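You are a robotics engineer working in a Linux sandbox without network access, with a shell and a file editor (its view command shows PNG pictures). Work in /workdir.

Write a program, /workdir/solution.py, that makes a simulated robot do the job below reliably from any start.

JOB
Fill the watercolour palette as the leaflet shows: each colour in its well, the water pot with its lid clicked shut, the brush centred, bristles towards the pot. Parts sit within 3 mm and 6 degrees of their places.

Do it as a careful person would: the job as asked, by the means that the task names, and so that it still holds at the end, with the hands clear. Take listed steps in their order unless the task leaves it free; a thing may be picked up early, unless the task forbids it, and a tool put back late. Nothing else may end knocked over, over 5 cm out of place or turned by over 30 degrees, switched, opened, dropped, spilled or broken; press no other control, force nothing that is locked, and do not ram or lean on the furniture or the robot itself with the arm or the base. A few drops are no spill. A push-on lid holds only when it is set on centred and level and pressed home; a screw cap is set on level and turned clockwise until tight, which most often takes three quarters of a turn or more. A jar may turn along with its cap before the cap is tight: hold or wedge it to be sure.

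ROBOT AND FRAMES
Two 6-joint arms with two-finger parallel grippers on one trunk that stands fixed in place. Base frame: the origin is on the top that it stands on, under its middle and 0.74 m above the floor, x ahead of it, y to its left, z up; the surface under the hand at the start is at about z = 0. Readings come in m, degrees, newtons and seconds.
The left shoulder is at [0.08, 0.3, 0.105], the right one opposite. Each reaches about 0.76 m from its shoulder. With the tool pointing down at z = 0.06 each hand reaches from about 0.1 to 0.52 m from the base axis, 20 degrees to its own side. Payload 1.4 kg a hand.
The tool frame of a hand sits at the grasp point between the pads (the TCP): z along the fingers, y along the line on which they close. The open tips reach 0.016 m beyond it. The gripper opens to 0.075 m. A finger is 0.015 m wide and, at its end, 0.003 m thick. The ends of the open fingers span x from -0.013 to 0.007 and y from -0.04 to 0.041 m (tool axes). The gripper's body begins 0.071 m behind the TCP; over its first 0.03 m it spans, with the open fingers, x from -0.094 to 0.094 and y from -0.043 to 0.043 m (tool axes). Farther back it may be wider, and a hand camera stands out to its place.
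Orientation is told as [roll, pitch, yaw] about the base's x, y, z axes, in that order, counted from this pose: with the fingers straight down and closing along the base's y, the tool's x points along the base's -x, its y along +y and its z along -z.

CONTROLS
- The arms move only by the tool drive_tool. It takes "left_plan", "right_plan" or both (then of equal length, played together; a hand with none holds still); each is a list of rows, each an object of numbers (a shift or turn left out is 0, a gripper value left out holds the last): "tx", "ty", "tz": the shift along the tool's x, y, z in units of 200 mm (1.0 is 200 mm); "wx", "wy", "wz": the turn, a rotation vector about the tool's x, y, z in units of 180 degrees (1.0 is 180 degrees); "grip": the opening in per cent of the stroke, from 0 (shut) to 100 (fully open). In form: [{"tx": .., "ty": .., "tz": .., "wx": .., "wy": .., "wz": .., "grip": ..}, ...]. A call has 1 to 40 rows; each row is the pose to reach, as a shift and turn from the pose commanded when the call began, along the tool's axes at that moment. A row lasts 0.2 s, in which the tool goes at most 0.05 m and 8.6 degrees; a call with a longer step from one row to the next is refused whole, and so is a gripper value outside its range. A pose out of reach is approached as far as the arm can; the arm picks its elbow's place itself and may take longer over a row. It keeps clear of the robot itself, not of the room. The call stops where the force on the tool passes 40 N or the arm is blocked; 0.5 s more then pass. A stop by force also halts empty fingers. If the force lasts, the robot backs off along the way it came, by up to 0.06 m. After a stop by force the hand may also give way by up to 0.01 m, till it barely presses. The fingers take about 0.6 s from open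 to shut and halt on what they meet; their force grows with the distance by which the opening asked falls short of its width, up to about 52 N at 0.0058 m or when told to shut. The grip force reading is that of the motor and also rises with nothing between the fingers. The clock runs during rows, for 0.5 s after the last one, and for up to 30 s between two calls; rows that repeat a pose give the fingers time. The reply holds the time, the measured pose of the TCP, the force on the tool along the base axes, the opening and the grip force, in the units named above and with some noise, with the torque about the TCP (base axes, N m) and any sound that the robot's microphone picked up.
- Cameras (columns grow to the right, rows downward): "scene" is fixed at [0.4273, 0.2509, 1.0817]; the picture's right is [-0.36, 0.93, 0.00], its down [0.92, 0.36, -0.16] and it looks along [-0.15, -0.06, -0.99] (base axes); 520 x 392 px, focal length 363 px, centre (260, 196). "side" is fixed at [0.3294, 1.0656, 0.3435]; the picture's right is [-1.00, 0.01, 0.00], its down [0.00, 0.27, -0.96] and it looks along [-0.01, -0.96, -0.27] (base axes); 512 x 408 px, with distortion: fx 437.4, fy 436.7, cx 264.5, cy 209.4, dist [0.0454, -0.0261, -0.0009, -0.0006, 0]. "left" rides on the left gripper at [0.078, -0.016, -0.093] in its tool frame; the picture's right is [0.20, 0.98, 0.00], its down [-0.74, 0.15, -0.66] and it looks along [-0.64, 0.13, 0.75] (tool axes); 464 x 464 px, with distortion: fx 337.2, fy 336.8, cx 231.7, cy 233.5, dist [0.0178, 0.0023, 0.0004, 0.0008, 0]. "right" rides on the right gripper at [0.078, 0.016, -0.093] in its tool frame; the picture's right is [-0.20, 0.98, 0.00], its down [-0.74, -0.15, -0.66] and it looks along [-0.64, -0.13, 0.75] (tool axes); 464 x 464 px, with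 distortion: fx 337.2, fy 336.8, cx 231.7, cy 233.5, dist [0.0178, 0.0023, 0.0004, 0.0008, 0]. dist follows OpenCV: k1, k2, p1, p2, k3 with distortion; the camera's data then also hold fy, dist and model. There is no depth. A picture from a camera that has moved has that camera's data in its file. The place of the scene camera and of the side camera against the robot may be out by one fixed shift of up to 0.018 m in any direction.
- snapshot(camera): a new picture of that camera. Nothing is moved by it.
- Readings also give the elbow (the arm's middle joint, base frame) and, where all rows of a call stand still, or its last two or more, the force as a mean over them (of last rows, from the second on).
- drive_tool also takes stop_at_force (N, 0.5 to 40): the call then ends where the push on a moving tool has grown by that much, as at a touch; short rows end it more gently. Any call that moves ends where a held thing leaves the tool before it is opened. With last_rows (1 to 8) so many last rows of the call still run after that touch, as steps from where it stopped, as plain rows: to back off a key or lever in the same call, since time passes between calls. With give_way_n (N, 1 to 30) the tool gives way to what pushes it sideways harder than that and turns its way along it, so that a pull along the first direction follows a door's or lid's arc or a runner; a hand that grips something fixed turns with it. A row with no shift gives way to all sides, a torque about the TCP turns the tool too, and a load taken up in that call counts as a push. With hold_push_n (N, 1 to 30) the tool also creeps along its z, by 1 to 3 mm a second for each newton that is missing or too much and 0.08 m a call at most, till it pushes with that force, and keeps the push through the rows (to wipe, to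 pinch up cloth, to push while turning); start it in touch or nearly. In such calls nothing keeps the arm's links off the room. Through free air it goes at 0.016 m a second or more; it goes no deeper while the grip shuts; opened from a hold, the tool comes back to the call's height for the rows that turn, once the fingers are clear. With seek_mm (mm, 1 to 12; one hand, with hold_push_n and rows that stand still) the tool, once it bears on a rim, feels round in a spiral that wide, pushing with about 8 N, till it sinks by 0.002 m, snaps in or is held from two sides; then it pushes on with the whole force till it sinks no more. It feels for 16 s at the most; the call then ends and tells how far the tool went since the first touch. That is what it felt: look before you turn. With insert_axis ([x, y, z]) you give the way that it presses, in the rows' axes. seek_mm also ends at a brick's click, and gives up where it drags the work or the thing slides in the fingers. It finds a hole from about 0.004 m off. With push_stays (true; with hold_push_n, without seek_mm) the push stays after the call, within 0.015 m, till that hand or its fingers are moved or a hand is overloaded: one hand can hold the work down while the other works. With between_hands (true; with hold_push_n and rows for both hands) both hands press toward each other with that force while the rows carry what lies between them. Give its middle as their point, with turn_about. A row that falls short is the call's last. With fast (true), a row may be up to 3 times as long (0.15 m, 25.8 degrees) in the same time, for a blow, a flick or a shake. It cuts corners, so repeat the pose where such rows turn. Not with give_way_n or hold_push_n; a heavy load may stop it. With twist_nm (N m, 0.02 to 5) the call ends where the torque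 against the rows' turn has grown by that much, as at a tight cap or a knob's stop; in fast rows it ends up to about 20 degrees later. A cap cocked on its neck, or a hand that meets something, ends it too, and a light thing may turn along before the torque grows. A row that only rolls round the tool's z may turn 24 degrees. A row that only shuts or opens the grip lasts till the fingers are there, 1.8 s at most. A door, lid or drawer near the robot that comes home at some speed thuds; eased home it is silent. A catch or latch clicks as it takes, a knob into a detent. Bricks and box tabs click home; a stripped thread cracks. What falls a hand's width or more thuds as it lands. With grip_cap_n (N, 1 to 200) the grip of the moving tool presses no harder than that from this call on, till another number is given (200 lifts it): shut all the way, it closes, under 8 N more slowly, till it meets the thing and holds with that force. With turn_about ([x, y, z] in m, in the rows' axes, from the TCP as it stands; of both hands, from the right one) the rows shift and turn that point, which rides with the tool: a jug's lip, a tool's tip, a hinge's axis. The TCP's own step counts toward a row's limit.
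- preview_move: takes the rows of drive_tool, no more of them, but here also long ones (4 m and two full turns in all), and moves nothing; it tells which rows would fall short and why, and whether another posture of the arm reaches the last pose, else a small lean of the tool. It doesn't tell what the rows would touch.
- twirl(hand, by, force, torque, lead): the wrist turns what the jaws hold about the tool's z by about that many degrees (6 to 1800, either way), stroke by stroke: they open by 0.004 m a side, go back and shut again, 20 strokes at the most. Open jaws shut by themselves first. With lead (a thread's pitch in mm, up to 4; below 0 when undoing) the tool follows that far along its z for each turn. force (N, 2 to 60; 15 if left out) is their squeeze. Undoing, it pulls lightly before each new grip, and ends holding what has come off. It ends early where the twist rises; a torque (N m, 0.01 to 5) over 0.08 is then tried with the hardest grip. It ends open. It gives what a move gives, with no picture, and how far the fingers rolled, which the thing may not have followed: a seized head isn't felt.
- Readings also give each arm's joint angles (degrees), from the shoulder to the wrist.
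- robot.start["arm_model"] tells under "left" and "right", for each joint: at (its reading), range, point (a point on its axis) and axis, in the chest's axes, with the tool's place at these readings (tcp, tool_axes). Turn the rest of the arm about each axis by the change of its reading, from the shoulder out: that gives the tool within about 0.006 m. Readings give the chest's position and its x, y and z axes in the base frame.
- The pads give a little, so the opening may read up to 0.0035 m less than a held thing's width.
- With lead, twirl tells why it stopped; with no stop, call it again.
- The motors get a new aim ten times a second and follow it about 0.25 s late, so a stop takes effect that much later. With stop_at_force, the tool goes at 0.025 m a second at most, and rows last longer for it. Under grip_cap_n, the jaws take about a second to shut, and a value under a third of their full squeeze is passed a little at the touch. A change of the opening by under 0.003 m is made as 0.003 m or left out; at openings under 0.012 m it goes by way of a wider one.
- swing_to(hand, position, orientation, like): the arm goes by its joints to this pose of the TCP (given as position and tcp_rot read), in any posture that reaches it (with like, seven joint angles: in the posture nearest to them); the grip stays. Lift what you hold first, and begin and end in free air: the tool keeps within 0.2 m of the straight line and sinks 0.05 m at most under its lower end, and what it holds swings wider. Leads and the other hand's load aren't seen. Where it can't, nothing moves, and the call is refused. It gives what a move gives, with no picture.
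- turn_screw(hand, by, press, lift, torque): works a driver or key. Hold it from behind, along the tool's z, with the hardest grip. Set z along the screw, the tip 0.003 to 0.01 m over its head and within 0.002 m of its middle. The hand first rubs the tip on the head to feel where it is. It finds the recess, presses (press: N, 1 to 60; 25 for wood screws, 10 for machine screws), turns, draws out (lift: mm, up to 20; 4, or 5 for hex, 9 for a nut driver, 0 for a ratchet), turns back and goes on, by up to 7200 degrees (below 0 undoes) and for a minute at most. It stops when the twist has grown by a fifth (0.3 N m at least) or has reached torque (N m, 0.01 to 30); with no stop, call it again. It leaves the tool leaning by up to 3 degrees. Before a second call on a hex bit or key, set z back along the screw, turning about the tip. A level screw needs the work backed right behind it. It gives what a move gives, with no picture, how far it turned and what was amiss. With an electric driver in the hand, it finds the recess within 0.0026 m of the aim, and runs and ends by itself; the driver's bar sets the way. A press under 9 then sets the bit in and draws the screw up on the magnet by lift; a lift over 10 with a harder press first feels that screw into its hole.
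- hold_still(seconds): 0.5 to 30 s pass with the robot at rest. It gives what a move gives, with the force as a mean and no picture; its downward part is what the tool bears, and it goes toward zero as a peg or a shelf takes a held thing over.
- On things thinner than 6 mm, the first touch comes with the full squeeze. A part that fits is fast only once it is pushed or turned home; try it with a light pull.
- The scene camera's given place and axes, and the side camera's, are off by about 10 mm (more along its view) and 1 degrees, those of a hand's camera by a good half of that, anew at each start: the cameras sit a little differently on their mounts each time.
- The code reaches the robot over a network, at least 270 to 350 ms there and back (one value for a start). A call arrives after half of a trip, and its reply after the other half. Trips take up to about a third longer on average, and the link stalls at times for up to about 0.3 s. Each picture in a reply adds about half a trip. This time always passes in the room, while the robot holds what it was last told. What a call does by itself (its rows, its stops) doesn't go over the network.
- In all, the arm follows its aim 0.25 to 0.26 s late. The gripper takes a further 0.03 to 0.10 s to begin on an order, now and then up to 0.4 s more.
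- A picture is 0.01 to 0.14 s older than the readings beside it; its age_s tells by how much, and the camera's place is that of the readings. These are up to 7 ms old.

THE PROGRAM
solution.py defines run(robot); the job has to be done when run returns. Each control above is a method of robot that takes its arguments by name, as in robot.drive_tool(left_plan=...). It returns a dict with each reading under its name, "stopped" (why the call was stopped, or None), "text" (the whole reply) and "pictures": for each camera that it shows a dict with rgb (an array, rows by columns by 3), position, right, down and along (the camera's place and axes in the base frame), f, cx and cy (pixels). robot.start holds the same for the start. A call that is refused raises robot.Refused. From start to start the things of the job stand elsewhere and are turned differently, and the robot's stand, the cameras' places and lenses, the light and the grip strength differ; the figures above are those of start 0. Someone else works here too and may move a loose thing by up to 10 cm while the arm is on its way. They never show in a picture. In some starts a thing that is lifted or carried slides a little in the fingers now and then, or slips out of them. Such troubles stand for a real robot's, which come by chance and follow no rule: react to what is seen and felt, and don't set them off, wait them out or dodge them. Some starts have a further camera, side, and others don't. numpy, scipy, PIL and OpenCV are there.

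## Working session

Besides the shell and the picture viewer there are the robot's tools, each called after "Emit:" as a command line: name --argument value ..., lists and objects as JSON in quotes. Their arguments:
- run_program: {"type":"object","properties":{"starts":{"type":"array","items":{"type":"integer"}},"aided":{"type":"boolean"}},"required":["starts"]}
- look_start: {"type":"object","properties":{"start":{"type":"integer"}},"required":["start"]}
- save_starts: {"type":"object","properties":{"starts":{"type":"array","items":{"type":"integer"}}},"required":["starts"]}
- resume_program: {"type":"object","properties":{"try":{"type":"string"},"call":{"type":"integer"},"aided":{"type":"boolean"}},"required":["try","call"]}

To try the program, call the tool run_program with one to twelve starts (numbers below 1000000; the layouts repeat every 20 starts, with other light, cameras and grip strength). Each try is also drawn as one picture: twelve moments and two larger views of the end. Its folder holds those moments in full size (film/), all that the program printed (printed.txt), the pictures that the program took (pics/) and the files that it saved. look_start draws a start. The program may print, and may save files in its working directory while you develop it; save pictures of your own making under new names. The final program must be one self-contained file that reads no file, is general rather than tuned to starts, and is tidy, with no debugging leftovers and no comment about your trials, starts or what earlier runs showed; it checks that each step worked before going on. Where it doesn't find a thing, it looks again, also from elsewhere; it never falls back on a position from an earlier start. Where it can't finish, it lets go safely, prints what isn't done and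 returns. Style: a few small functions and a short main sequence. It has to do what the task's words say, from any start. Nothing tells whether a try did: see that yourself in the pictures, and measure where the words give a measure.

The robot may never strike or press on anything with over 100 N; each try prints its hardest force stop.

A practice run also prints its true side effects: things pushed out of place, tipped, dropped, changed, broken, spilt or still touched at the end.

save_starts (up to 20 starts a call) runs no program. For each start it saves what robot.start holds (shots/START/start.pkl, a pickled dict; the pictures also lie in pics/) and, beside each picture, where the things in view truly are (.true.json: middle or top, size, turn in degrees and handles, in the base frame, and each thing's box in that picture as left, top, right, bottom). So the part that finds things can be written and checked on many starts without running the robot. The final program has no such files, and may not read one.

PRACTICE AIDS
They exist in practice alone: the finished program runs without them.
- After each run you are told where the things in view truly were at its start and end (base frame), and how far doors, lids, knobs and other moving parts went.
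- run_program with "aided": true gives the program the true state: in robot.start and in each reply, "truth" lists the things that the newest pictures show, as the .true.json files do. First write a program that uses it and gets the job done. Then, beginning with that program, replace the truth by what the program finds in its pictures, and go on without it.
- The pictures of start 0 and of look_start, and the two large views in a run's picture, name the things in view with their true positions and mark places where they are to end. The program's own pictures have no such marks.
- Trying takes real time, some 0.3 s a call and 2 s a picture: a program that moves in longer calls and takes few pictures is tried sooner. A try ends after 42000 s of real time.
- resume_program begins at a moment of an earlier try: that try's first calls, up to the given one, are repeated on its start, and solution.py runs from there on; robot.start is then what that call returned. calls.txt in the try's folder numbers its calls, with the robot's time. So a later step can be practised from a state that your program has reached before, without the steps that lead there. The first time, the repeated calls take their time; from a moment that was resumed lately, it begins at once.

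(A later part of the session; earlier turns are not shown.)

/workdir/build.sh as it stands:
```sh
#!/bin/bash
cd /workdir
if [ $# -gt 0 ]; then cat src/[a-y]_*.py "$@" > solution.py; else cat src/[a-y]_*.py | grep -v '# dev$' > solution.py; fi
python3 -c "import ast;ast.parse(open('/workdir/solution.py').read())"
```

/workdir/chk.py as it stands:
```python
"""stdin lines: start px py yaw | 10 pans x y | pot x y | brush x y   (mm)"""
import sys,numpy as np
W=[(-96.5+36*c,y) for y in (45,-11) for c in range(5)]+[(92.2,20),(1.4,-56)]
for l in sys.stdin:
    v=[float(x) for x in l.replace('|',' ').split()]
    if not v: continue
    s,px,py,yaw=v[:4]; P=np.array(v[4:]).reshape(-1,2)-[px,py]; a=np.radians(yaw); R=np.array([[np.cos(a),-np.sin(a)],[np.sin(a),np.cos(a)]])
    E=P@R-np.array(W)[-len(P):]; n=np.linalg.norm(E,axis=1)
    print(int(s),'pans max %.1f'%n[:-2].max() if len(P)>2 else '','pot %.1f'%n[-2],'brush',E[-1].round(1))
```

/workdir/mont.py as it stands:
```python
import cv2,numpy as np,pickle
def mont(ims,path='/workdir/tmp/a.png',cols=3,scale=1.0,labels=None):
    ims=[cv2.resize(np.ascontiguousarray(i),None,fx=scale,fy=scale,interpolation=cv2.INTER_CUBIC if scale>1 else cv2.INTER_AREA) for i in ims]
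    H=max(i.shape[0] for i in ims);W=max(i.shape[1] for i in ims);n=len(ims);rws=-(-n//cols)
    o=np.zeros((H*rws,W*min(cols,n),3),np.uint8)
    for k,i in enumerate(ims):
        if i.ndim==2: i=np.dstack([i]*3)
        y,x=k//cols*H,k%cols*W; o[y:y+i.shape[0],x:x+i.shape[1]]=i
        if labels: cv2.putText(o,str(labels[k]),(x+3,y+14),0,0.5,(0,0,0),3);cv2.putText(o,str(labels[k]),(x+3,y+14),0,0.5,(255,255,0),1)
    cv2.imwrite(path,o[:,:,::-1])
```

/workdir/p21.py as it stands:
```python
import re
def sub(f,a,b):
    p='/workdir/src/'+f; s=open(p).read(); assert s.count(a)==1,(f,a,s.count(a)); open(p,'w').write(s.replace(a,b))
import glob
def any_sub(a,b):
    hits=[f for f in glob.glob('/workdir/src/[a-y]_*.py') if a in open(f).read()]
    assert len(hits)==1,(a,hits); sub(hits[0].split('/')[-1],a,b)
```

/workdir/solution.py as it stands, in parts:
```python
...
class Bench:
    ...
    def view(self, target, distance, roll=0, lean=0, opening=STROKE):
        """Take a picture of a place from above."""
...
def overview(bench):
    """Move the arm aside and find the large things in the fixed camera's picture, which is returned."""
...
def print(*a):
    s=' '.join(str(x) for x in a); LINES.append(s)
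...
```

View /workdir/tmp/a.png

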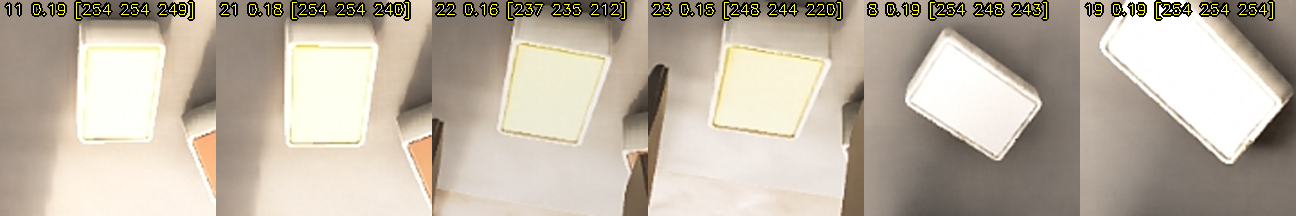

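```bash
cd /workdir; cat > e4.py <<'EOF'
from p21 import *
any_sub('''    *pans, pot, lid, brush = bench.parts
    picture = bench.view(''','''    *pans, pot, lid, brush = bench.parts
    if bench.unsure:
        overview(bench)
    picture = bench.view(''')
EOF
python3 e4.py; ./build.sh; wc -l solution.py; awk 'length>120' solution.py; grep -n 'print(\|# dev\|open(\|truth\|import ' solution.py; python3 -m pyflakes solution.py 2>&1 | head; python3 - <<'EOF'
import ast,collections
src=open('/workdir/solution.py').read(); t=ast.parse(src)
uses=collections.Counter([n.id for n in ast.walk(t) if isinstance(n,ast.Name) and isinstance(n.ctx,ast.Load)]+[n.attr for n in ast.walk(t) if isinstance(n,ast.Attribute) and isinstance(n.ctx,ast.Load)])
defs={n.name for n in ast.walk(t) if isinstance(n,(ast.FunctionDef,ast.ClassDef))}|{n.id for n in ast.walk(t) if isinstance(n,ast.Name) and isinstance(n.ctx,ast.Store)}|{n.attr for n in ast.walk(t) if isinstance(n,ast.Attribute) and isinstance(n.ctx,ast.Store)}|{(a.asname or a.name) for n in ast.walk(t) if isinstance(n,(ast.Import,ast.ImportFrom)) for a in n.names}
print('unused',[d for d in defs if not uses[d]])
# unused locals / arguments
for f in ast.walk(t):
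    if isinstance(f,ast.FunctionDef):
        loads={n.id for n in ast.walk(f) if isinstance(n,ast.Name) and isinstance(n.ctx,ast.Load)}
        u=[n.id for n in ast.walk(f) if isinstance(n,ast.Name) and isinstance(n.ctx,ast.Store) and n.id not in loads and n.id!='_']
        if u: print(f.name,u)
print('longest',sorted(((f.end_lineno-f.lineno+1,f.name) for f in ast.walk(t) if isinstance(f,ast.FunctionDef)),reverse=True)[:6])
EOF
grep -n '#' solution.py | grep -v '# ----' | cut -c1-150 | sed 's/.*# /# /' | head -40; rm -rf old/src_023; cp -r src old/src_023; cp solution.py old/final_023.py
```

```text
1614 solution.py
7:import functools
8:import heapq
9:import itertools
11:import cv2
12:import numpy as np
13:from numpy.lib.stride_tricks import sliding_window_view
14:from numpy.linalg import inv, norm
15:from scipy.optimize import least_squares, linear_sum_assignment
16:from scipy.spatial import ConvexHull
17:from scipy.spatial.transform import Rotation
1592:        print(f'{step.__name__}: {trouble}')
1614:    print(f'Not done: {", ".join(missing)}' if missing else 'The palette is filled.')
python3.13: No module named pyflakes
unused ['run', '_']
longest [(30, 'choose_grasp'), (26, 'route'), (24, 'insert'), (23, 'take_stock'), (23, 'press_home'), (23, 'fit')]
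# An outline has a row for each sample of an edge: its place, its direction, the way across
# it, and 1 where the picture gets lighter that way or 0 where it may change either way.
# The paints in the order of their wells, which lie in two rows in the palette's frame.
# A shut finger in the tool's frame: the corners that its camera sees, and two convex pieces that hold it.
# which of the seven readings belong to real joints
# how far each joint stays behind its aim
# a wobble that frees the joints but hardly moves the tool
# N m per radian
# the middle joints in a high posture to pass through
# the axis about which it is round, if any
# turns that leave it as it was
# turns that leave only its shape as it was
# where it is taken, and how far down the fingers go
# how far off to look at it, and how much its brightness varies
# how far a first guess of its pose may be out
# how far over its seat it may still be when it is let go
# which of its axes must line up with its place
# The table, the trunk, the left arm's base and the right arm at rest.
# the layer in which parts may lie unseen
# whether things need to be looked over anew
# the costs up to which a sighting is beyond doubt, and from which on it is ruled out
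# A grasp is the part's pose in the tool's frame. Costs are in rough points of risk.
# the cost of setting a part down and taking it anew
# the cost from which on a way in is not tried
# N
# s, after which nothing new is begun
```

Emit:
run_program --starts '[81,84,88,90,92,95,96,98,100,103,105,117]' --aided false

```text
start 81: the program ran to its end; ended at 787 s after 337 calls; force stops 0; side effects: none; picture: runs/023_start81/film.png
truly, at the start (base frame, m): beech palette middle [0.393, 0.166, 0.028], turned -135.0 degrees; white watercolour pan middle [0.227, 0.028, 0.016], turned 139.0 degrees; yellow watercolour pan middle [0.604, 0.285, 0.016], turned 119.0 degrees; orange watercolour pan middle [0.185, -0.042, 0.016], turned -156.0 degrees; red watercolour pan middle [0.624, 0.357, 0.016], turned -60.0 degrees; pink watercolour pan middle [0.523, 0.454, 0.016], turned 114.0 degrees; purple watercolour pan middle [0.089, 0.169, 0.007], turned 45.0 degrees; blue watercolour pan middle [0.392, 0.393, 0.014], turned -3.0 degrees; green watercolour pan middle [0.119, 0.007, 0.016], turned -69.0 degrees; brown watercolour pan middle [0.587, 0.391, 0.016], turned 147.0 degrees; black watercolour pan middle [0.473, 0.1, 0.016], turned 94.0 degrees; steel water pot middle [0.304, -0.039, 0.027], turned -120.0 degrees; wash brush middle [0.307, 0.251, 0.022], turned -135.0 degrees; teal pot lid middle [0.263, -0.1, 0.015], turned -137.0 degrees; watercolour board middle [0.379, 0.18, 0.009], turned -135.0 degrees; watercolour palette leaflet middle [0.56, -0.009, 0.133], turned -134.0 degrees
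truly, at the end (base frame, m): beech palette middle [0.393, 0.166, 0.028], turned -135.0 degrees; white watercolour pan middle [0.493, 0.202, 0.03], turned -135.0 degrees; yellow watercolour pan middle [0.468, 0.177, 0.03], turned 44.0 degrees; orange watercolour pan middle [0.442, 0.152, 0.03], turned -136.0 degrees; red watercolour pan middle [0.417, 0.126, 0.03], turned -136.0 degrees; pink watercolour pan middle [0.391, 0.1, 0.03], turned 44.0 degrees; purple watercolour pan middle [0.454, 0.242, 0.03], turned 45.0 degrees; blue watercolour pan middle [0.429, 0.216, 0.03], turned -135.0 degrees; green watercolour pan middle [0.403, 0.192, 0.03], turned 45.0 degrees; brown watercolour pan middle [0.377, 0.166, 0.03], turned -136.0 degrees; black watercolour pan middle [0.352, 0.14, 0.03], turned 44.0 degrees; steel water pot middle [0.341, 0.088, 0.037], turned -105.0 degrees; wash brush middle [0.352, 0.205, 0.04], turned -135.0 degrees; teal pot lid middle [0.341, 0.088, 0.052], turned -167.0 degrees
The palette is filled.

start 84: the program ran to its end; ended at 1047 s after 405 calls; force stops 0; side effects: none; picture: runs/023_start84/film.png
truly, at the start (base frame, m): beech palette middle [0.362, 0.126, 0.028], turned -136.0 degrees; white watercolour pan middle [0.223, -0.013, 0.016], turned 130.0 degrees; yellow watercolour pan middle [0.638, 0.313, 0.016], turned 86.0 degrees; orange watercolour pan middle [0.135, -0.075, 0.012], turned -72.0 degrees; red watercolour pan middle [0.489, 0.251, 0.016], turned 124.0 degrees; pink watercolour pan middle [0.433, 0.409, 0.016], turned 145.0 degrees; purple watercolour pan middle [0.153, 0.032, 0.016], turned -36.0 degrees; blue watercolour pan middle [0.381, 0.371, 0.016], turned 74.0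 degrees; green watercolour pan middle [0.096, 0.079, 0.016], turned -138.0 degrees; brown watercolour pan middle [0.571, 0.391, 0.016], turned 50.0 degrees; black watercolour pan middle [0.556, 0.298, 0.016], turned 156.0 degrees; steel water pot middle [0.272, -0.045, 0.027], turned 63.0 degrees; wash brush middle [0.288, 0.247, 0.022], turned -135.0 degrees; teal pot lid middle [0.234, -0.134, 0.013], turned 7.0 degrees; watercolour board middle [0.361, 0.177, 0.009], turned -135.0 degrees; watercolour palette leaflet middle [0.529, -0.038, 0.133], turned -135.0 degrees
truly, at the end (base frame, m): beech palette middle [0.362, 0.126, 0.028], turned -136.0 degrees; white watercolour pan middle [0.463, 0.16, 0.03], turned -137.0 degrees; yellow watercolour pan middle [0.437, 0.134, 0.03], turned 43.0 degrees; orange watercolour pan middle [0.411, 0.11, 0.03], turned -137.0 degrees; red watercolour pan middle [0.385, 0.085, 0.03], turned 44.0 degrees; pink watercolour pan middle [0.359, 0.06, 0.03], turned 44.0 degrees; purple watercolour pan middle [0.424, 0.2, 0.03], turned 44.0 degrees; blue watercolour pan middle [0.398, 0.175, 0.03], turned 44.0 degrees; green watercolour pan middle [0.372, 0.15, 0.03], turned -136.0 degrees; brown watercolour pan middle [0.346, 0.125, 0.03], turned 43.0 degrees; black watercolour pan middle [0.32, 0.101, 0.03], turned -137.0 degrees; steel water pot middle [0.309, 0.048, 0.037], turned 92.0 degrees; wash brush middle [0.321, 0.164, 0.04], turned -136.0 degrees; teal pot lid middle [0.309, 0.048, 0.052], turned 52.0 degrees
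attempt: the white pan did not go in
attempt: the orange pan did not go in
attempt: the orange pan did not go in
The palette is filled.

start 88: the program ran to its end; ended at 1148 s after 478 calls; force stops 0; side effects: none; picture: runs/023_start88/film.png
truly, at the start (base frame, m): beech palette middle [0.375, 0.163, 0.028], turned -135.0 degrees; white watercolour pan middle [0.233, 0.021, 0.016], turned 13.0 degrees; yellow watercolour pan middle [0.57, 0.308, 0.016], turned 106.0 degrees; orange watercolour pan middle [0.185, -0.03, 0.016], turned -133.0 degrees; red watercolour pan middle [0.625, 0.39, 0.012], turned 114.0 degrees; pink watercolour pan middle [0.297, 0.435, 0.007], turned 80.0 degrees; purple watercolour pan middle [0.104, 0.167, 0.007], turned 116.0 degrees; blue watercolour pan middle [0.508, 0.496, 0.013], turned 99.0 degrees; green watercolour pan middle [0.133, 0.119, 0.016], turned 145.0 degrees; brown watercolour pan middle [0.692, 0.326, 0.007], turned 29.0 degrees; black watercolour pan middle [0.524, 0.272, 0.016], turned 37.0 degrees; steel water pot middle [0.286, -0.018, 0.027], turned -135.0 degrees; wash brush middle [0.288, 0.247, 0.022], turned -135.0 degrees; teal pot lid middle [0.217, -0.09, 0.015], turned -36.0 degrees; watercolour palette leaflet middle [0.522, -0.047, 0.133], turned -130.0 degrees
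truly, at the end (base frame, m): beech palette middle [0.374, 0.162, 0.028], turned -135.0 degrees; white watercolour pan middle [0.475, 0.199, 0.03], turned 45.0 degrees; yellow watercolour pan middle [0.449, 0.173, 0.03], turned 45.0 degrees; orange watercolour pan middle [0.424, 0.148, 0.03], turned -135.0 degrees; red watercolour pan middle [0.398, 0.122, 0.03], turned 45.0 degrees; pink watercolour pan middle [0.373, 0.096, 0.03], turned 45.0 degrees; purple watercolour pan middle [0.435, 0.238, 0.03], turned -134.0 degrees; blue watercolour pan middle [0.41, 0.213, 0.03], turned 44.0 degrees; green watercolour pan middle [0.384, 0.187, 0.03], turned -135.0 degrees; brown watercolour pan middle [0.359, 0.162, 0.03], turned 45.0 degrees; black watercolour pan middle [0.333, 0.136, 0.03], turned 45.0 degrees; steel water pot middle [0.323, 0.083, 0.037], turned -134.0 degrees; wash brush middle [0.333, 0.201, 0.04], turned -135.0 degrees; teal pot lid middle [0.323, 0.083, 0.052], turned -6.0 degrees
attempt: the white pan did not go in
attempt: the white pan did not go in
attempt: the lid is not where it was
The palette is filled.

start 90: the program ran to its end; ended at 1012 s after 427 calls; force stops 0; side effects: none; picture: runs/023_start90/film.png
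truly, at the start (base frame, m): beech palette middle [0.375, 0.163, 0.028], turned -135.0 degrees; white watercolour pan middle [0.136, -0.065, 0.012], turned -135.0 degrees; yellow watercolour pan middle [0.648, 0.298, 0.016], turned 178.0 degrees; orange watercolour pan middle [0.184, -0.006, 0.016], turned -105.0 degrees; red watercolour pan middle [0.466, 0.303, 0.016], turned 122.0 degrees; pink watercolour pan middle [0.476, 0.38, 0.016], turned 70.0 degrees; purple watercolour pan middle [0.198, 0.1, 0.016], turned -162.0 degrees; blue watercolour pan middle [0.376, 0.462, 0.007], turned 11.0 degrees; green watercolour pan middle [0.124, 0.027, 0.016], turned 114.0 degrees; brown watercolour pan middle [0.624, 0.398, 0.007], turned 50.0 degrees; black watercolour pan middle [0.539, 0.28, 0.016], turned -8.0 degrees; steel water pot middle [0.286, -0.018, 0.027], turned -135.0 degrees; wash brush middle [0.288, 0.247, 0.022], turned -135.0 degrees; teal pot lid middle [0.278, -0.105, 0.013], turned 72.0 degrees; watercolour palette leaflet middle [0.56, 0.021, 0.133], turned -135.0 degrees
truly, at the end (base frame, m): beech palette middle [0.375, 0.164, 0.028], turned -135.0 degrees; white watercolour pan middle [0.475, 0.2, 0.03], turned 45.0 degrees; yellow watercolour pan middle [0.45, 0.175, 0.03], turned -135.0 degrees; orange watercolour pan middle [0.425, 0.149, 0.03], turned 45.0 degrees; red watercolour pan middle [0.399, 0.124, 0.03], turned 45.0 degrees; pink watercolour pan middle [0.374, 0.098, 0.03], turned 45.0 degrees; purple watercolour pan middle [0.435, 0.24, 0.03], turned -135.0 degrees; blue watercolour pan middle [0.41, 0.215, 0.03], turned -135.0 degrees; green watercolour pan middle [0.385, 0.19, 0.03], turned -135.0 degrees; brown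 watercolour pan middle [0.359, 0.163, 0.03], turned 45.0 degrees; black watercolour pan middle [0.334, 0.138, 0.03], turned -135.0 degrees; steel water pot middle [0.323, 0.085, 0.037], turned -104.0 degrees; wash brush middle [0.335, 0.202, 0.04], turned -135.0 degrees; teal pot lid middle [0.323, 0.085, 0.052], turned 134.0 degrees
attempt: the white pan did not go in
The palette is filled.

start 92: the program ran to its end; ended at 1460 s after 573 calls; force stops 0; side effects: none; picture: runs/023_start92/film.png
truly, at the start (base frame, m): beech palette middle [0.375, 0.163, 0.028], turned -135.0 degrees; white watercolour pan middle [0.134, -0.07, 0.012], turned 65.0 degrees; yellow watercolour pan middle [0.54, 0.312, 0.016], turned -73.0 degrees; orange watercolour pan middle [0.166, -0.011, 0.016], turned -135.0 degrees; red watercolour pan middle [0.66, 0.289, 0.016], turned 108.0 degrees; pink watercolour pan middle [0.531, 0.516, 0.007], turned 160.0 degrees; purple watercolour pan middle [0.155, 0.135, 0.016], turned -91.0 degrees; blue watercolour pan middle [0.343, 0.417, 0.007], turned -178.0 degrees; green watercolour pan middle [0.113, 0.091, 0.016], turned -65.0 degrees; brown watercolour pan middle [0.552, 0.368, 0.016], turned -135.0 degrees; black watercolour pan middle [0.507, 0.254, 0.016], turned -30.0 degrees; steel water pot middle [0.327, -0.04, 0.027], turned -131.0 degrees; wash brush middle [0.288, 0.247, 0.022], turned -135.0 degrees; teal pot lid middle [0.225, -0.117, 0.015], turned 163.0 degrees; watercolour board middle [0.361, 0.177, 0.009], turned -135.0 degrees; watercolour palette leaflet middle [0.552, -0.019, 0.133], turned -133.0 degrees
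truly, at the end (base frame, m): beech palette middle [0.377, 0.164, 0.028], turned -135.0 degrees; white watercolour pan middle [0.477, 0.2, 0.03], turned 45.0 degrees; yellow watercolour pan middle [0.452, 0.175, 0.03], turned -135.0 degrees; orange watercolour pan middle [0.426, 0.15, 0.03], turned -135.0 degrees; red watercolour pan middle [0.401, 0.124, 0.03], turned 45.0 degrees; pink watercolour pan middle [0.376, 0.099, 0.03], turned 45.0 degrees; purple watercolour pan middle [0.437, 0.24, 0.03], turned 45.0 degrees; blue watercolour pan middle [0.412, 0.215, 0.03], turned 45.0 degrees; green watercolour pan middle [0.387, 0.189, 0.03], turned 45.0 degrees; brown watercolour pan middle [0.361, 0.163, 0.03], turned -135.0 degrees; black watercolour pan middle [0.336, 0.138, 0.03], turned -135.0 degrees; steel water pot middle [0.325, 0.085, 0.037], turned -59.0 degrees; wash brush middle [0.336, 0.201, 0.04], turned -135.0 degrees; teal pot lid middle [0.325, 0.085, 0.052], turned -121.0 degrees
attempt: the white pan did not go in
attempt: the white pan did not go in
attempt: the white pan did not go in
attempt: the white pan did not go in
attempt: the white pan did not go in
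attempt: things lie otherwise than they seemed
attempt: the red pan is not between the fingers
attempt: things lie otherwise than they seemed
attempt: the lid did not go in
The palette is filled.

start 95: the program ran to its end; ended at 1027 s after 416 calls; force stops 0; side effects: none; picture: runs/023_start95/film.png
truly, at the start (base frame, m): beech palette middle [0.383, 0.179, 0.028], turned -125.0 degrees; white watercolour pan middle [0.245, 0.072, 0.016], turned 37.0 degrees; yellow watercolour pan middle [0.64, 0.308, 0.016], turned -20.0 degrees; orange watercolour pan middle [0.169, -0.025, 0.016], turned -43.0 degrees; red watercolour pan middle [0.605, 0.404, 0.011], turned 45.0 degrees; pink watercolour pan middle [0.481, 0.385, 0.016], turned -168.0 degrees; purple watercolour pan middle [0.123, 0.166, 0.007], turned 40.0 degrees; blue watercolour pan middle [0.556, 0.464, 0.007], turned -121.0 degrees; green watercolour pan middle [0.109, 0.073, 0.016], turned -135.0 degrees; brown watercolour pan middle [0.55, 0.326, 0.016], turned -9.0 degrees; black watercolour pan middle [0.552, 0.254, 0.016], turned -135.0 degrees; steel water pot middle [0.286, -0.068, 0.027], turned -17.0 degrees; wash brush middle [0.289, 0.249, 0.022], turned -135.0 degrees; teal pot lid middle [0.238, -0.145, 0.011], turned -157.0 degrees; watercolour palette leaflet middle [0.55, -0.015, 0.133], turned -135.0 degrees
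truly, at the end (base frame, m): beech palette middle [0.383, 0.18, 0.028], turned -125.0 degrees; white watercolour pan middle [0.475, 0.233, 0.03], turned 55.0 degrees; yellow watercolour pan middle [0.455, 0.204, 0.03], turned 55.0 degrees; orange watercolour pan middle [0.434, 0.175, 0.03], turned 55.0 degrees; red watercolour pan middle [0.414, 0.145, 0.03], turned -125.0 degrees; pink watercolour pan middle [0.392, 0.115, 0.03], turned -125.0 degrees; purple watercolour pan middle [0.429, 0.265, 0.03], turned 55.0 degrees; blue watercolour pan middle [0.409, 0.236, 0.03], turned -125.0 degrees; green watercolour pan middle [0.388, 0.207, 0.03], turned -125.0 degrees; brown watercolour pan middle [0.368, 0.177, 0.03], turned 55.0 degrees; black watercolour pan middle [0.347, 0.148, 0.03], turned -126.0 degrees; steel water pot middle [0.346, 0.093, 0.037], turned 53.0 degrees; wash brush middle [0.336, 0.21, 0.04], turned -125.0 degrees; teal pot lid middle [0.346, 0.093, 0.052], turned -102.0 degrees
The palette is filled.

start 96: the program ran to its end; ended at 910 s after 425 calls; force stops 0; side effects: none; picture: runs/023_start96/film.png
truly, at the start (base frame, m): beech palette middle [0.391, 0.162, 0.028], turned -135.0 degrees; white watercolour pan middle [0.219, 0.02, 0.016], turned 67.0 degrees; yellow watercolour pan middle [0.613, 0.278, 0.016], turned -62.0 degrees; orange watercolour pan middle [0.185, -0.06, 0.016], turned -163.0 degrees; red watercolour pan middle [0.51, 0.311, 0.016], turned -135.0 degrees; pink watercolour pan middle [0.44, 0.338, 0.016], turned -165.0 degrees; purple watercolour pan middle [0.171, 0.142, 0.016], turned 71.0 degrees; blue watercolour pan middle [0.475, 0.379, 0.016], turned -19.0 degrees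; green watercolour pan middle [0.141, 0.055, 0.016], turned -21.0 degrees; brown watercolour pan middle [0.584, 0.402, 0.016], turned -79.0 degrees; black watercolour pan middle [0.546, 0.233, 0.016], turned -47.0 degrees; steel water pot middle [0.301, -0.046, 0.027], turned -136.0 degrees; wash brush middle [0.304, 0.246, 0.022], turned -135.0 degrees; teal pot lid middle [0.257, -0.105, 0.015], turned 80.0 degrees; watercolour board middle [0.376, 0.176, 0.009], turned -135.0 degrees; watercolour palette leaflet middle [0.554, -0.008, 0.133], turned -133.0 degrees
truly, at the end (base frame, m): beech palette middle [0.39, 0.162, 0.028], turned -135.0 degrees; white watercolour pan middle [0.49, 0.199, 0.03], turned 45.0 degrees; yellow watercolour pan middle [0.465, 0.173, 0.03], turned -135.0 degrees; orange watercolour pan middle [0.44, 0.148, 0.03], turned -135.0 degrees; red watercolour pan middle [0.414, 0.122, 0.03], turned -134.0 degrees; pink watercolour pan middle [0.389, 0.097, 0.03], turned -135.0 degrees; purple watercolour pan middle [0.451, 0.238, 0.03], turned 45.0 degrees; blue watercolour pan middle [0.425, 0.213, 0.03], turned -134.0 degrees; green watercolour pan middle [0.399, 0.187, 0.03], turned 45.0 degrees; brown watercolour pan middle [0.375, 0.161, 0.03], turned -135.0 degrees; black watercolour pan middle [0.349, 0.136, 0.03], turned 46.0 degrees; steel water pot middle [0.339, 0.082, 0.037], turned -120.0 degrees; wash brush middle [0.35, 0.2, 0.04], turned -134.0 degrees; teal pot lid middle [0.339, 0.082, 0.052], turned 65.0 degrees
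attempt: things lie otherwise than they seemed
attempt: stopped in row 6 (left hand): the held thing left the tool; the commanded pose is now the measured one
attempt: the arm did not get where it was sent
attempt: the brush does not sit in its place
The palette is filled.

start 98: the program ran to its end; ended at 951 s after 413 calls; force stops 0; side effects: none; picture: runs/023_start98/film.png
truly, at the start (base frame, m): beech palette middle [0.375, 0.163, 0.028], turned -135.0 degrees; white watercolour pan middle [0.204, 0.025, 0.016], turned -52.0 degrees; yellow watercolour pan middle [0.534, 0.371, 0.016], turned 50.0 degrees; orange watercolour pan middle [0.128, -0.056, 0.013], turned -35.0 degrees; red watercolour pan middle [0.508, 0.325, 0.016], turned 145.0 degrees; pink watercolour pan middle [0.308, 0.489, 0.007], turned -172.0 degrees; purple watercolour pan middle [0.117, 0.069, 0.016], turned -138.0 degrees; blue watercolour pan middle [0.475, 0.438, 0.016], turned 137.0 degrees; green watercolour pan middle [0.103, 0.135, 0.007], turned -38.0 degrees; brown watercolour pan middle [0.617, 0.36, 0.016], turned -136.0 degrees; black watercolour pan middle [0.592, 0.226, 0.016], turned 174.0 degrees; steel water pot middle [0.289, 0.005, 0.027], turned 102.0 degrees; wash brush middle [0.288, 0.247, 0.022], turned -135.0 degrees; teal pot lid middle [0.198, -0.12, 0.014], turned 54.0 degrees; watercolour board middle [0.361, 0.177, 0.009], turned -135.0 degrees; watercolour palette leaflet middle [0.548, -0.01, 0.133], turned -135.0 degrees
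truly, at the end (base frame, m): beech palette middle [0.374, 0.163, 0.028], turned -135.0 degrees; white watercolour pan middle [0.474, 0.199, 0.03], turned 45.0 degrees; yellow watercolour pan middle [0.449, 0.173, 0.03], turned 45.0 degrees; orange watercolour pan middle [0.424, 0.148, 0.03], turned 45.0 degrees; red watercolour pan middle [0.398, 0.123, 0.03], turned 45.0 degrees; pink watercolour pan middle [0.373, 0.097, 0.03], turned 44.0 degrees; purple watercolour pan middle [0.435, 0.239, 0.03], turned -135.0 degrees; blue watercolour pan middle [0.41, 0.214, 0.03], turned 45.0 degrees; green watercolour pan middle [0.385, 0.188, 0.03], turned 45.0 degrees; brown watercolour pan middle [0.359, 0.163, 0.03], turned -136.0 degrees; black watercolour pan middle [0.334, 0.137, 0.03], turned -135.0 degrees; steel water pot middle [0.323, 0.084, 0.037], turned 117.0 degrees; wash brush middle [0.334, 0.202, 0.04], turned -135.0 degrees; teal pot lid middle [0.323, 0.084, 0.052], turned 128.0 degrees
attempt: the white pan did not go in
attempt: the orange pan did not go in
The palette is filled.

start 100: the program ran to its end; ended at 1201 s after 515 calls; force stops 0; side effects: none; picture: runs/023_start100/film.png
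truly, at the start (base frame, m): beech palette middle [0.375, 0.163, 0.028], turned -135.0 degrees; white watercolour pan middle [0.192, 0.006, 0.016], turned 26.0 degrees; yellow watercolour pan middle [0.689, 0.328, 0.011], turned 3.0 degrees; orange watercolour pan middle [0.182, -0.119, 0.012], turned 88.0 degrees; red watercolour pan middle [0.655, 0.264, 0.013], turned -114.0 degrees; pink watercolour pan middle [0.482, 0.372, 0.016], turned -8.0 degrees; purple watercolour pan middle [0.127, 0.113, 0.016], turned -97.0 degrees; blue watercolour pan middle [0.296, 0.445, 0.007], turned 171.0 degrees; green watercolour pan middle [0.1, 0.019, 0.016], turned 74.0 degrees; brown watercolour pan middle [0.594, 0.346, 0.016], turned -143.0 degrees; black watercolour pan middle [0.492, 0.111, 0.015], turned 41.0 degrees; steel water pot middle [0.266, -0.01, 0.027], turned 131.0 degrees; wash brush middle [0.288, 0.247, 0.022], turned -135.0 degrees; teal pot lid middle [0.23, -0.161, 0.011], turned 155.0 degrees; watercolour board middle [0.361, 0.177, 0.009], turned -135.0 degrees; watercolour palette leaflet middle [0.548, -0.01, 0.133], turned -135.0 degrees
truly, at the end (base frame, m): beech palette middle [0.374, 0.163, 0.028], turned -135.0 degrees; white watercolour pan middle [0.474, 0.199, 0.03], turned 45.0 degrees; yellow watercolour pan middle [0.449, 0.174, 0.03], turned 45.0 degrees; orange watercolour pan middle [0.424, 0.148, 0.03], turned -135.0 degrees; red watercolour pan middle [0.398, 0.123, 0.03], turned -135.0 degrees; pink watercolour pan middle [0.372, 0.097, 0.03], turned -135.0 degrees; purple watercolour pan middle [0.434, 0.239, 0.03], turned 45.0 degrees; blue watercolour pan middle [0.409, 0.214, 0.03], turned 45.0 degrees; green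 watercolour pan middle [0.384, 0.188, 0.03], turned 46.0 degrees; brown watercolour pan middle [0.358, 0.163, 0.03], turned -135.0 degrees; black watercolour pan middle [0.333, 0.137, 0.03], turned -135.0 degrees; steel water pot middle [0.322, 0.084, 0.037], turned 148.0 degrees; wash brush middle [0.333, 0.201, 0.04], turned -135.0 degrees; teal pot lid middle [0.322, 0.084, 0.052], turned -146.0 degrees
attempt: the purple pan did not go in
attempt: the black pan did not go in
attempt: the black pan did not go in
attempt: the brush does not sit in its place
The palette is filled.

start 103: the program ran to its end; ended at 1042 s after 436 calls; force stops 0; side effects: none; picture: runs/023_start103/film.png
truly, at the start (base frame, m): beech palette middle [0.375, 0.163, 0.028], turned -135.0 degrees; white watercolour pan middle [0.242, 0.041, 0.016], turned -78.0 degrees; yellow watercolour pan middle [0.568, 0.299, 0.016], turned -132.0 degrees; orange watercolour pan middle [0.223, -0.157, 0.011], turned -90.0 degrees; red watercolour pan middle [0.625, 0.39, 0.012], turned 103.0 degrees; pink watercolour pan middle [0.487, 0.354, 0.016], turned -173.0 degrees; purple watercolour pan middle [0.11, 0.049, 0.016], turned -86.0 degrees; blue watercolour pan middle [0.556, 0.454, 0.012], turned -155.0 degrees; green watercolour pan middle [0.117, 0.164, 0.007], turned -53.0 degrees; brown watercolour pan middle [0.617, 0.313, 0.016], turned -105.0 degrees; black watercolour pan middle [0.501, 0.129, 0.016], turned 96.0 degrees; steel water pot middle [0.286, -0.018, 0.027], turned -135.0 degrees; wash brush middle [0.288, 0.247, 0.022], turned -135.0 degrees; teal pot lid middle [0.152, -0.083, 0.012], turned 153.0 degrees; watercolour palette leaflet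 middle [0.548, -0.01, 0.133], turned -135.0 degrees
truly, at the end (base frame, m): beech palette middle [0.374, 0.163, 0.028], turned -135.0 degrees; white watercolour pan middle [0.474, 0.199, 0.03], turned -135.0 degrees; yellow watercolour pan middle [0.449, 0.173, 0.03], turned -136.0 degrees; orange watercolour pan middle [0.424, 0.149, 0.03], turned 45.0 degrees; red watercolour pan middle [0.398, 0.123, 0.03], turned 45.0 degrees; pink watercolour pan middle [0.373, 0.097, 0.03], turned -135.0 degrees; purple watercolour pan middle [0.435, 0.238, 0.03], turned -135.0 degrees; blue watercolour pan middle [0.409, 0.213, 0.03], turned -135.0 degrees; green watercolour pan middle [0.384, 0.188, 0.03], turned 45.0 degrees; brown watercolour pan middle [0.359, 0.162, 0.03], turned -135.0 degrees; black watercolour pan middle [0.333, 0.137, 0.03], turned 45.0 degrees; steel water pot middle [0.323, 0.084, 0.037], turned -106.0 degrees; wash brush middle [0.333, 0.201, 0.04], turned -135.0 degrees; teal pot lid middle [0.323, 0.084, 0.052], turned 19.0 degrees
attempt: the yellow pan did not go in
attempt: the yellow pan did not go in
The palette is filled.

start 105: the program ran to its end; ended at 894 s after 382 calls; force stops 0; side effects: none; picture: runs/023_start105/film.png
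truly, at the start (base frame, m): beech palette middle [0.375, 0.163, 0.028], turned -135.0 degrees; white watercolour pan middle [0.223, 0.046, 0.016], turned -135.0 degrees; yellow watercolour pan middle [0.678, 0.283, 0.011], turned -33.0 degrees; orange watercolour pan middle [0.178, -0.028, 0.016], turned -122.0 degrees; red watercolour pan middle [0.618, 0.318, 0.016], turned 57.0 degrees; pink watercolour pan middle [0.518, 0.488, 0.013], turned 107.0 degrees; purple watercolour pan middle [0.179, 0.08, 0.016], turned 148.0 degrees; blue watercolour pan middle [0.298, 0.428, 0.007], turned -89.0 degrees; green watercolour pan middle [0.146, 0.143, 0.016], turned -76.0 degrees; brown watercolour pan middle [0.482, 0.281, 0.016], turned 154.0 degrees; black watercolour pan middle [0.487, 0.12, 0.016], turned 157.0 degrees; steel water pot middle [0.314, -0.045, 0.027], turned 44.0 degrees; wash brush middle [0.288, 0.247, 0.022], turned -135.0 degrees; teal pot lid middle [0.244, -0.097, 0.015], turned 156.0 degrees; watercolour board middle [0.361, 0.177, 0.009], turned -135.0 degrees; watercolour palette leaflet middle [0.518, -0.04, 0.133], turned -134.0 degrees
truly, at the end (base frame, m): beech palette middle [0.374, 0.163, 0.028], turned -135.0 degrees; white watercolour pan middle [0.474, 0.2, 0.03], turned -135.0 degrees; yellow watercolour pan middle [0.449, 0.174, 0.03], turned 45.0 degrees; orange watercolour pan middle [0.423, 0.148, 0.03], turned -135.0 degrees; red watercolour pan middle [0.398, 0.124, 0.03], turned 45.0 degrees; pink watercolour pan middle [0.374, 0.098, 0.03], turned 45.0 degrees; purple watercolour pan middle [0.435, 0.239, 0.03], turned -135.0 degrees; blue watercolour pan middle [0.41, 0.213, 0.03], turned -135.0 degrees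; green watercolour pan middle [0.384, 0.188, 0.03], turned 45.0 degrees; brown watercolour pan middle [0.359, 0.162, 0.03], turned 45.0 degrees; black watercolour pan middle [0.334, 0.137, 0.03], turned -135.0 degrees; steel water pot middle [0.324, 0.084, 0.037], turned -13.0 degrees; wash brush middle [0.333, 0.2, 0.04], turned -135.0 degrees; teal pot lid middle [0.324, 0.084, 0.052], turned -114.0 degrees
The palette is filled.

start 117: the program ran to its end; ended at 1105 s after 656 calls; force stops 0; side effects: none; picture: runs/023_start117/film.png
truly, at the start (base frame, m): beech palette middle [0.32, 0.194, 0.028], turned 38.0 degrees; white watercolour pan middle [0.19, -0.124, 0.011], turned -72.0 degrees; yellow watercolour pan middle [0.514, 0.366, 0.016], turned -177.0 degrees; orange watercolour pan middle [0.182, 0.066, 0.016], turned -148.0 degrees; red watercolour pan middle [0.619, 0.301, 0.013], turned -131.0 degrees; pink watercolour pan middle [0.373, 0.446, 0.016], turned 29.0 degrees; purple watercolour pan middle [0.075, 0.171, 0.012], turned -146.0 degrees; blue watercolour pan middle [0.233, 0.494, 0.007], turned -121.0 degrees; green watercolour pan middle [0.125, 0.183, 0.016], turned 49.0 degrees; brown watercolour pan middle [0.552, 0.412, 0.016], turned -107.0 degrees; black watercolour pan middle [0.354, 0.053, 0.016], turned 85.0 degrees; steel water pot middle [0.253, -0.003, 0.027], turned -153.0 degrees; wash brush middle [0.253, 0.282, 0.022], turned -135.0 degrees; teal pot lid middle [0.152, -0.07, 0.015], turned 46.0 degrees; watercolour board middle [0.325, 0.212, 0.009], turned -135.0 degrees; watercolour palette leaflet middle [0.516, 0.018, 0.133], turned -134.0 degrees
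truly, at the end (base frame, m): beech palette middle [0.321, 0.194, 0.028], turned 38.0 degrees; white watercolour pan middle [0.218, 0.17, 0.03], turned 38.0 degrees; yellow watercolour pan middle [0.246, 0.192, 0.03], turned -142.0 degrees; orange watercolour pan middle [0.273, 0.214, 0.03], turned -142.0 degrees; red watercolour pan middle [0.302, 0.237, 0.03], turned -142.0 degrees; pink watercolour pan middle [0.33, 0.259, 0.03], turned 38.0 degrees; purple watercolour pan middle [0.251, 0.126, 0.03], turned -141.0 degrees; blue watercolour pan middle [0.28, 0.148, 0.03], turned -141.0 degrees; green watercolour pan middle [0.308, 0.17, 0.03], turned 39.0 degrees; brown watercolour pan middle [0.336, 0.192, 0.03], turned -142.0 degrees; black watercolour pan middle [0.365, 0.214, 0.03], turned 39.0 degrees; steel water pot middle [0.38, 0.267, 0.037], turned -114.0 degrees; wash brush middle [0.357, 0.151, 0.04], turned 38.0 degrees; teal pot lid middle [0.38, 0.267, 0.052], turned 23.0 degrees
attempt: the brush does not sit in its place
The palette is filled.
```

```bash
cd /workdir; python3 chk.py <<'EOF'
81 393 166 -135 | 493 202 468 177 442 152 417 126 391 100 454 242 429 216 403 192 377 166 352 140 | 341 88 | 352 205
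84 362 126 -136 | 463 160 437 134 411 110 385 85 359 60 424 200 398 175 372 150 346 125 320 101 | 309 48 | 321 164
88 374 162 -135 | 475 199 449 173 424 148 398 122 373 96 435 238 410 213 384 187 359 162 333 136 | 323 83 | 333 201
90 375 164 -135 | 475 200 450 175 425 149 399 124 374 98 435 240 410 215 385 190 359 163 334 138 | 323 85 | 335 202
92 377 164 -135 | 477 200 452 175 426 150 401 124 376 99 437 240 412 215 387 189 361 163 336 138 | 325 85 | 336 201
95 383 180 -125 | 475 233 455 204 434 175 414 145 392 115 429 265 409 236 388 207 368 177 347 148 | 346 93 | 336 210
96 390 162 -135 | 490 199 465 173 440 148 414 122 389 97 451 238 425 213 399 187 375 161 349 136 | 339 82 | 350 200
98 374 163 -135 | 474 199 449 173 424 148 398 123 373 97 435 239 410 214 385 188 359 163 334 137 | 323 84 | 334 202
100 374 163 -135 | 474 199 449 174 424 148 398 123 372 97 434 239 409 214 384 188 358 163 333 137 | 322 84 | 333 201
103 374 163 -135 | 474 199 449 173 424 149 398 123 373 97 435 238 409 213 384 188 359 162 333 137 | 323 84 | 333 201
105 374 163 -135 | 474 200 449 174 423 148 398 124 374 98 435 239 410 213 384 188 359 162 334 137 | 324 84 | 333 200
117 321 194 38 | 218 170 246 192 273 214 302 237 330 259 251 126 280 148 308 170 336 192 365 214 | 380 267 | 357 151
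EOF
cat > fends.py <<'EOF'
"""last hand-camera pictures of a final-build run: the overview of the pans"""
import sys,glob,cv2,json,numpy as np
from mont import mont
T=[];lab=[]
for d in sorted(glob.glob(f'/workdir/runs/{sys.argv[1]}_start*'),key=lambda d:int(d.split('start')[1])):
    fs=sorted(glob.glob(d+'/pics/*_left.png'),key=lambda f:int(f.split('/')[-1].split('_')[0]))[-12:]
    def score(f):
        im=cv2.imread(f); h=cv2.cvtColor(im,cv2.COLOR_BGR2HSV); s=h[...,1]>70
        return min(((abs(h[...,0].astype(int)-c)<7)&s).sum() for c in (68,115,135,161))
    f=max(fs,key=score); T.append(cv2.resize(cv2.imread(f)[...,::-1],None,fx=.75,fy=.75,interpolation=cv2.INTER_AREA)); lab.append(d.split('start')[1])
mont(T,cols=4,labels=lab,scale=1)
EOF
python3 fends.py 023; for s in 81 92 96; do cat runs/023_start$s/printed.txt | wc -l; done; grep -c snap runs/023_*/calls.txt | head -3; head -5 runs/023_start81/calls.txt | cut -c1-200
```

```text
81 pans max 1.1 pot 1.6 brush [ 0.  -0.6]
84 pans max 1.7 pot 0.7 brush [1.7 0.2]
88 pans max 1.1 pot 0.3 brush [ 0.  -0.6]
90 pans max 1.0 pot 1.0 brush [0.  0.8]
92 pans max 0.9 pot 1.0 brush [1.4 0.8]
95 pans max 0.8 pot 0.5 brush [1.  0.3]
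96 pans max 1.1 pot 0.7 brush [0.  0.8]
98 pans max 1.5 pot 0.3 brush [-0.7  0.1]
100 pans max 1.0 pot 1.0 brush [0.7 0.1]
103 pans max 1.1 pot 0.3 brush [0.7 0.1]
105 pans max 1.8 pot 1.1 brush [1.4 0.8]
117 pans max 1.1 pot 1.4 brush [ 0.5 -0. ]
1
10
5
runs/023_start100/calls.txt:200
runs/023_start103/calls.txt:165
runs/023_start105/calls.txt:158
1 1.4 s swing_to
2 2.6 s swing_to
3 3.0 s snapshot
4 7.5 s drive_tool
5 7.9 s snapshot
```

View /workdir/tmp/a.png

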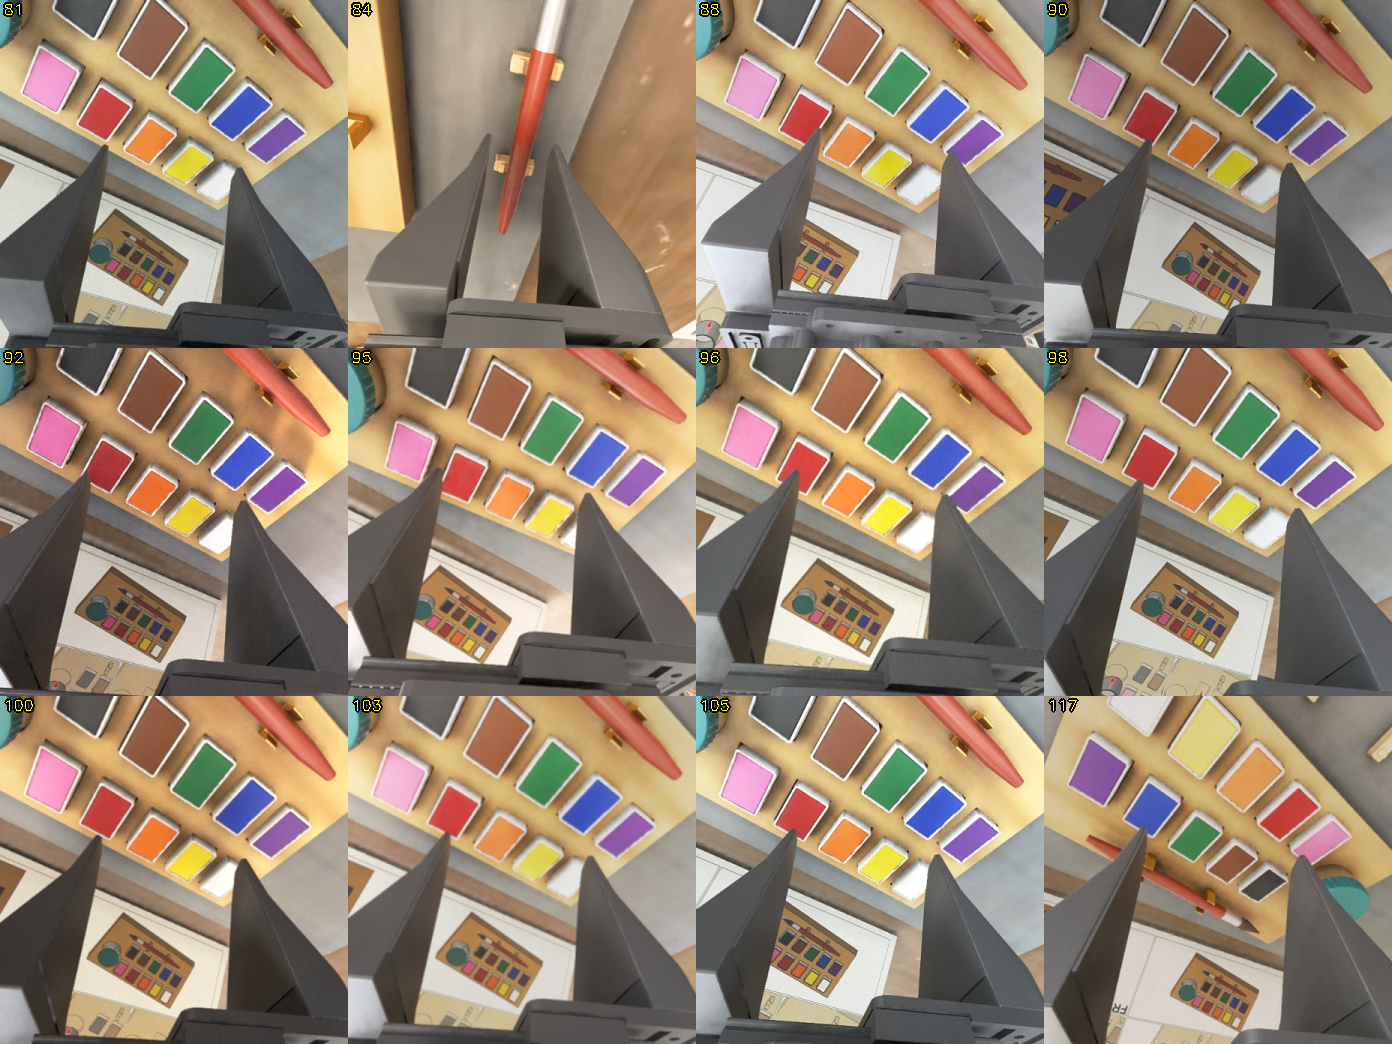

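```bash
cd /workdir && cmp solution.py old/final_023.py && echo same && ls runs | tail -14 && ls runs/023_start84 && ls runs/023_start84/pics | tail -8 && ls runs/023_start92/pics | tail -8 && cat fends.py
```

```text
same
022_start97
022_start99
023_start100
023_start103
023_start105
023_start117
023_start81
023_start84
023_start88
023_start90
023_start92
023_start95
023_start96
023_start98
calls.txt
film
film.png
pics
printed.txt
solution.py
448_left.json
448_left.png
450_left.json
450_left.png
452_left.json
452_left.png
454_left.json
454_left.png
621_left.json
621_left.png
623_left.json
623_left.png
625_left.json
625_left.png
627_left.json
627_left.png
"""last hand-camera pictures of a final-build run: the overview of the pans"""
import sys,glob,cv2,json,numpy as np
from mont import mont
T=[];lab=[]
for d in sorted(glob.glob(f'/workdir/runs/{sys.argv[1]}_start*'),key=lambda d:int(d.split('start')[1])):
    fs=sorted(glob.glob(d+'/pics/*_left.png'),key=lambda f:int(f.split('/')[-1].split('_')[0]))[-12:]
    def score(f):
        im=cv2.imread(f); h=cv2.cvtColor(im,cv2.COLOR_BGR2HSV); s=h[...,1]>70
        return min(((abs(h[...,0].astype(int)-c)<7)&s).sum() for c in (68,115,135,161))
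    f=max(fs,key=score); T.append(cv2.resize(cv2.imread(f)[...,::-1],None,fx=.75,fy=.75,interpolation=cv2.INTER_AREA)); lab.append(d.split('start')[1])
mont(T,cols=4,labels=lab,scale=1)
```

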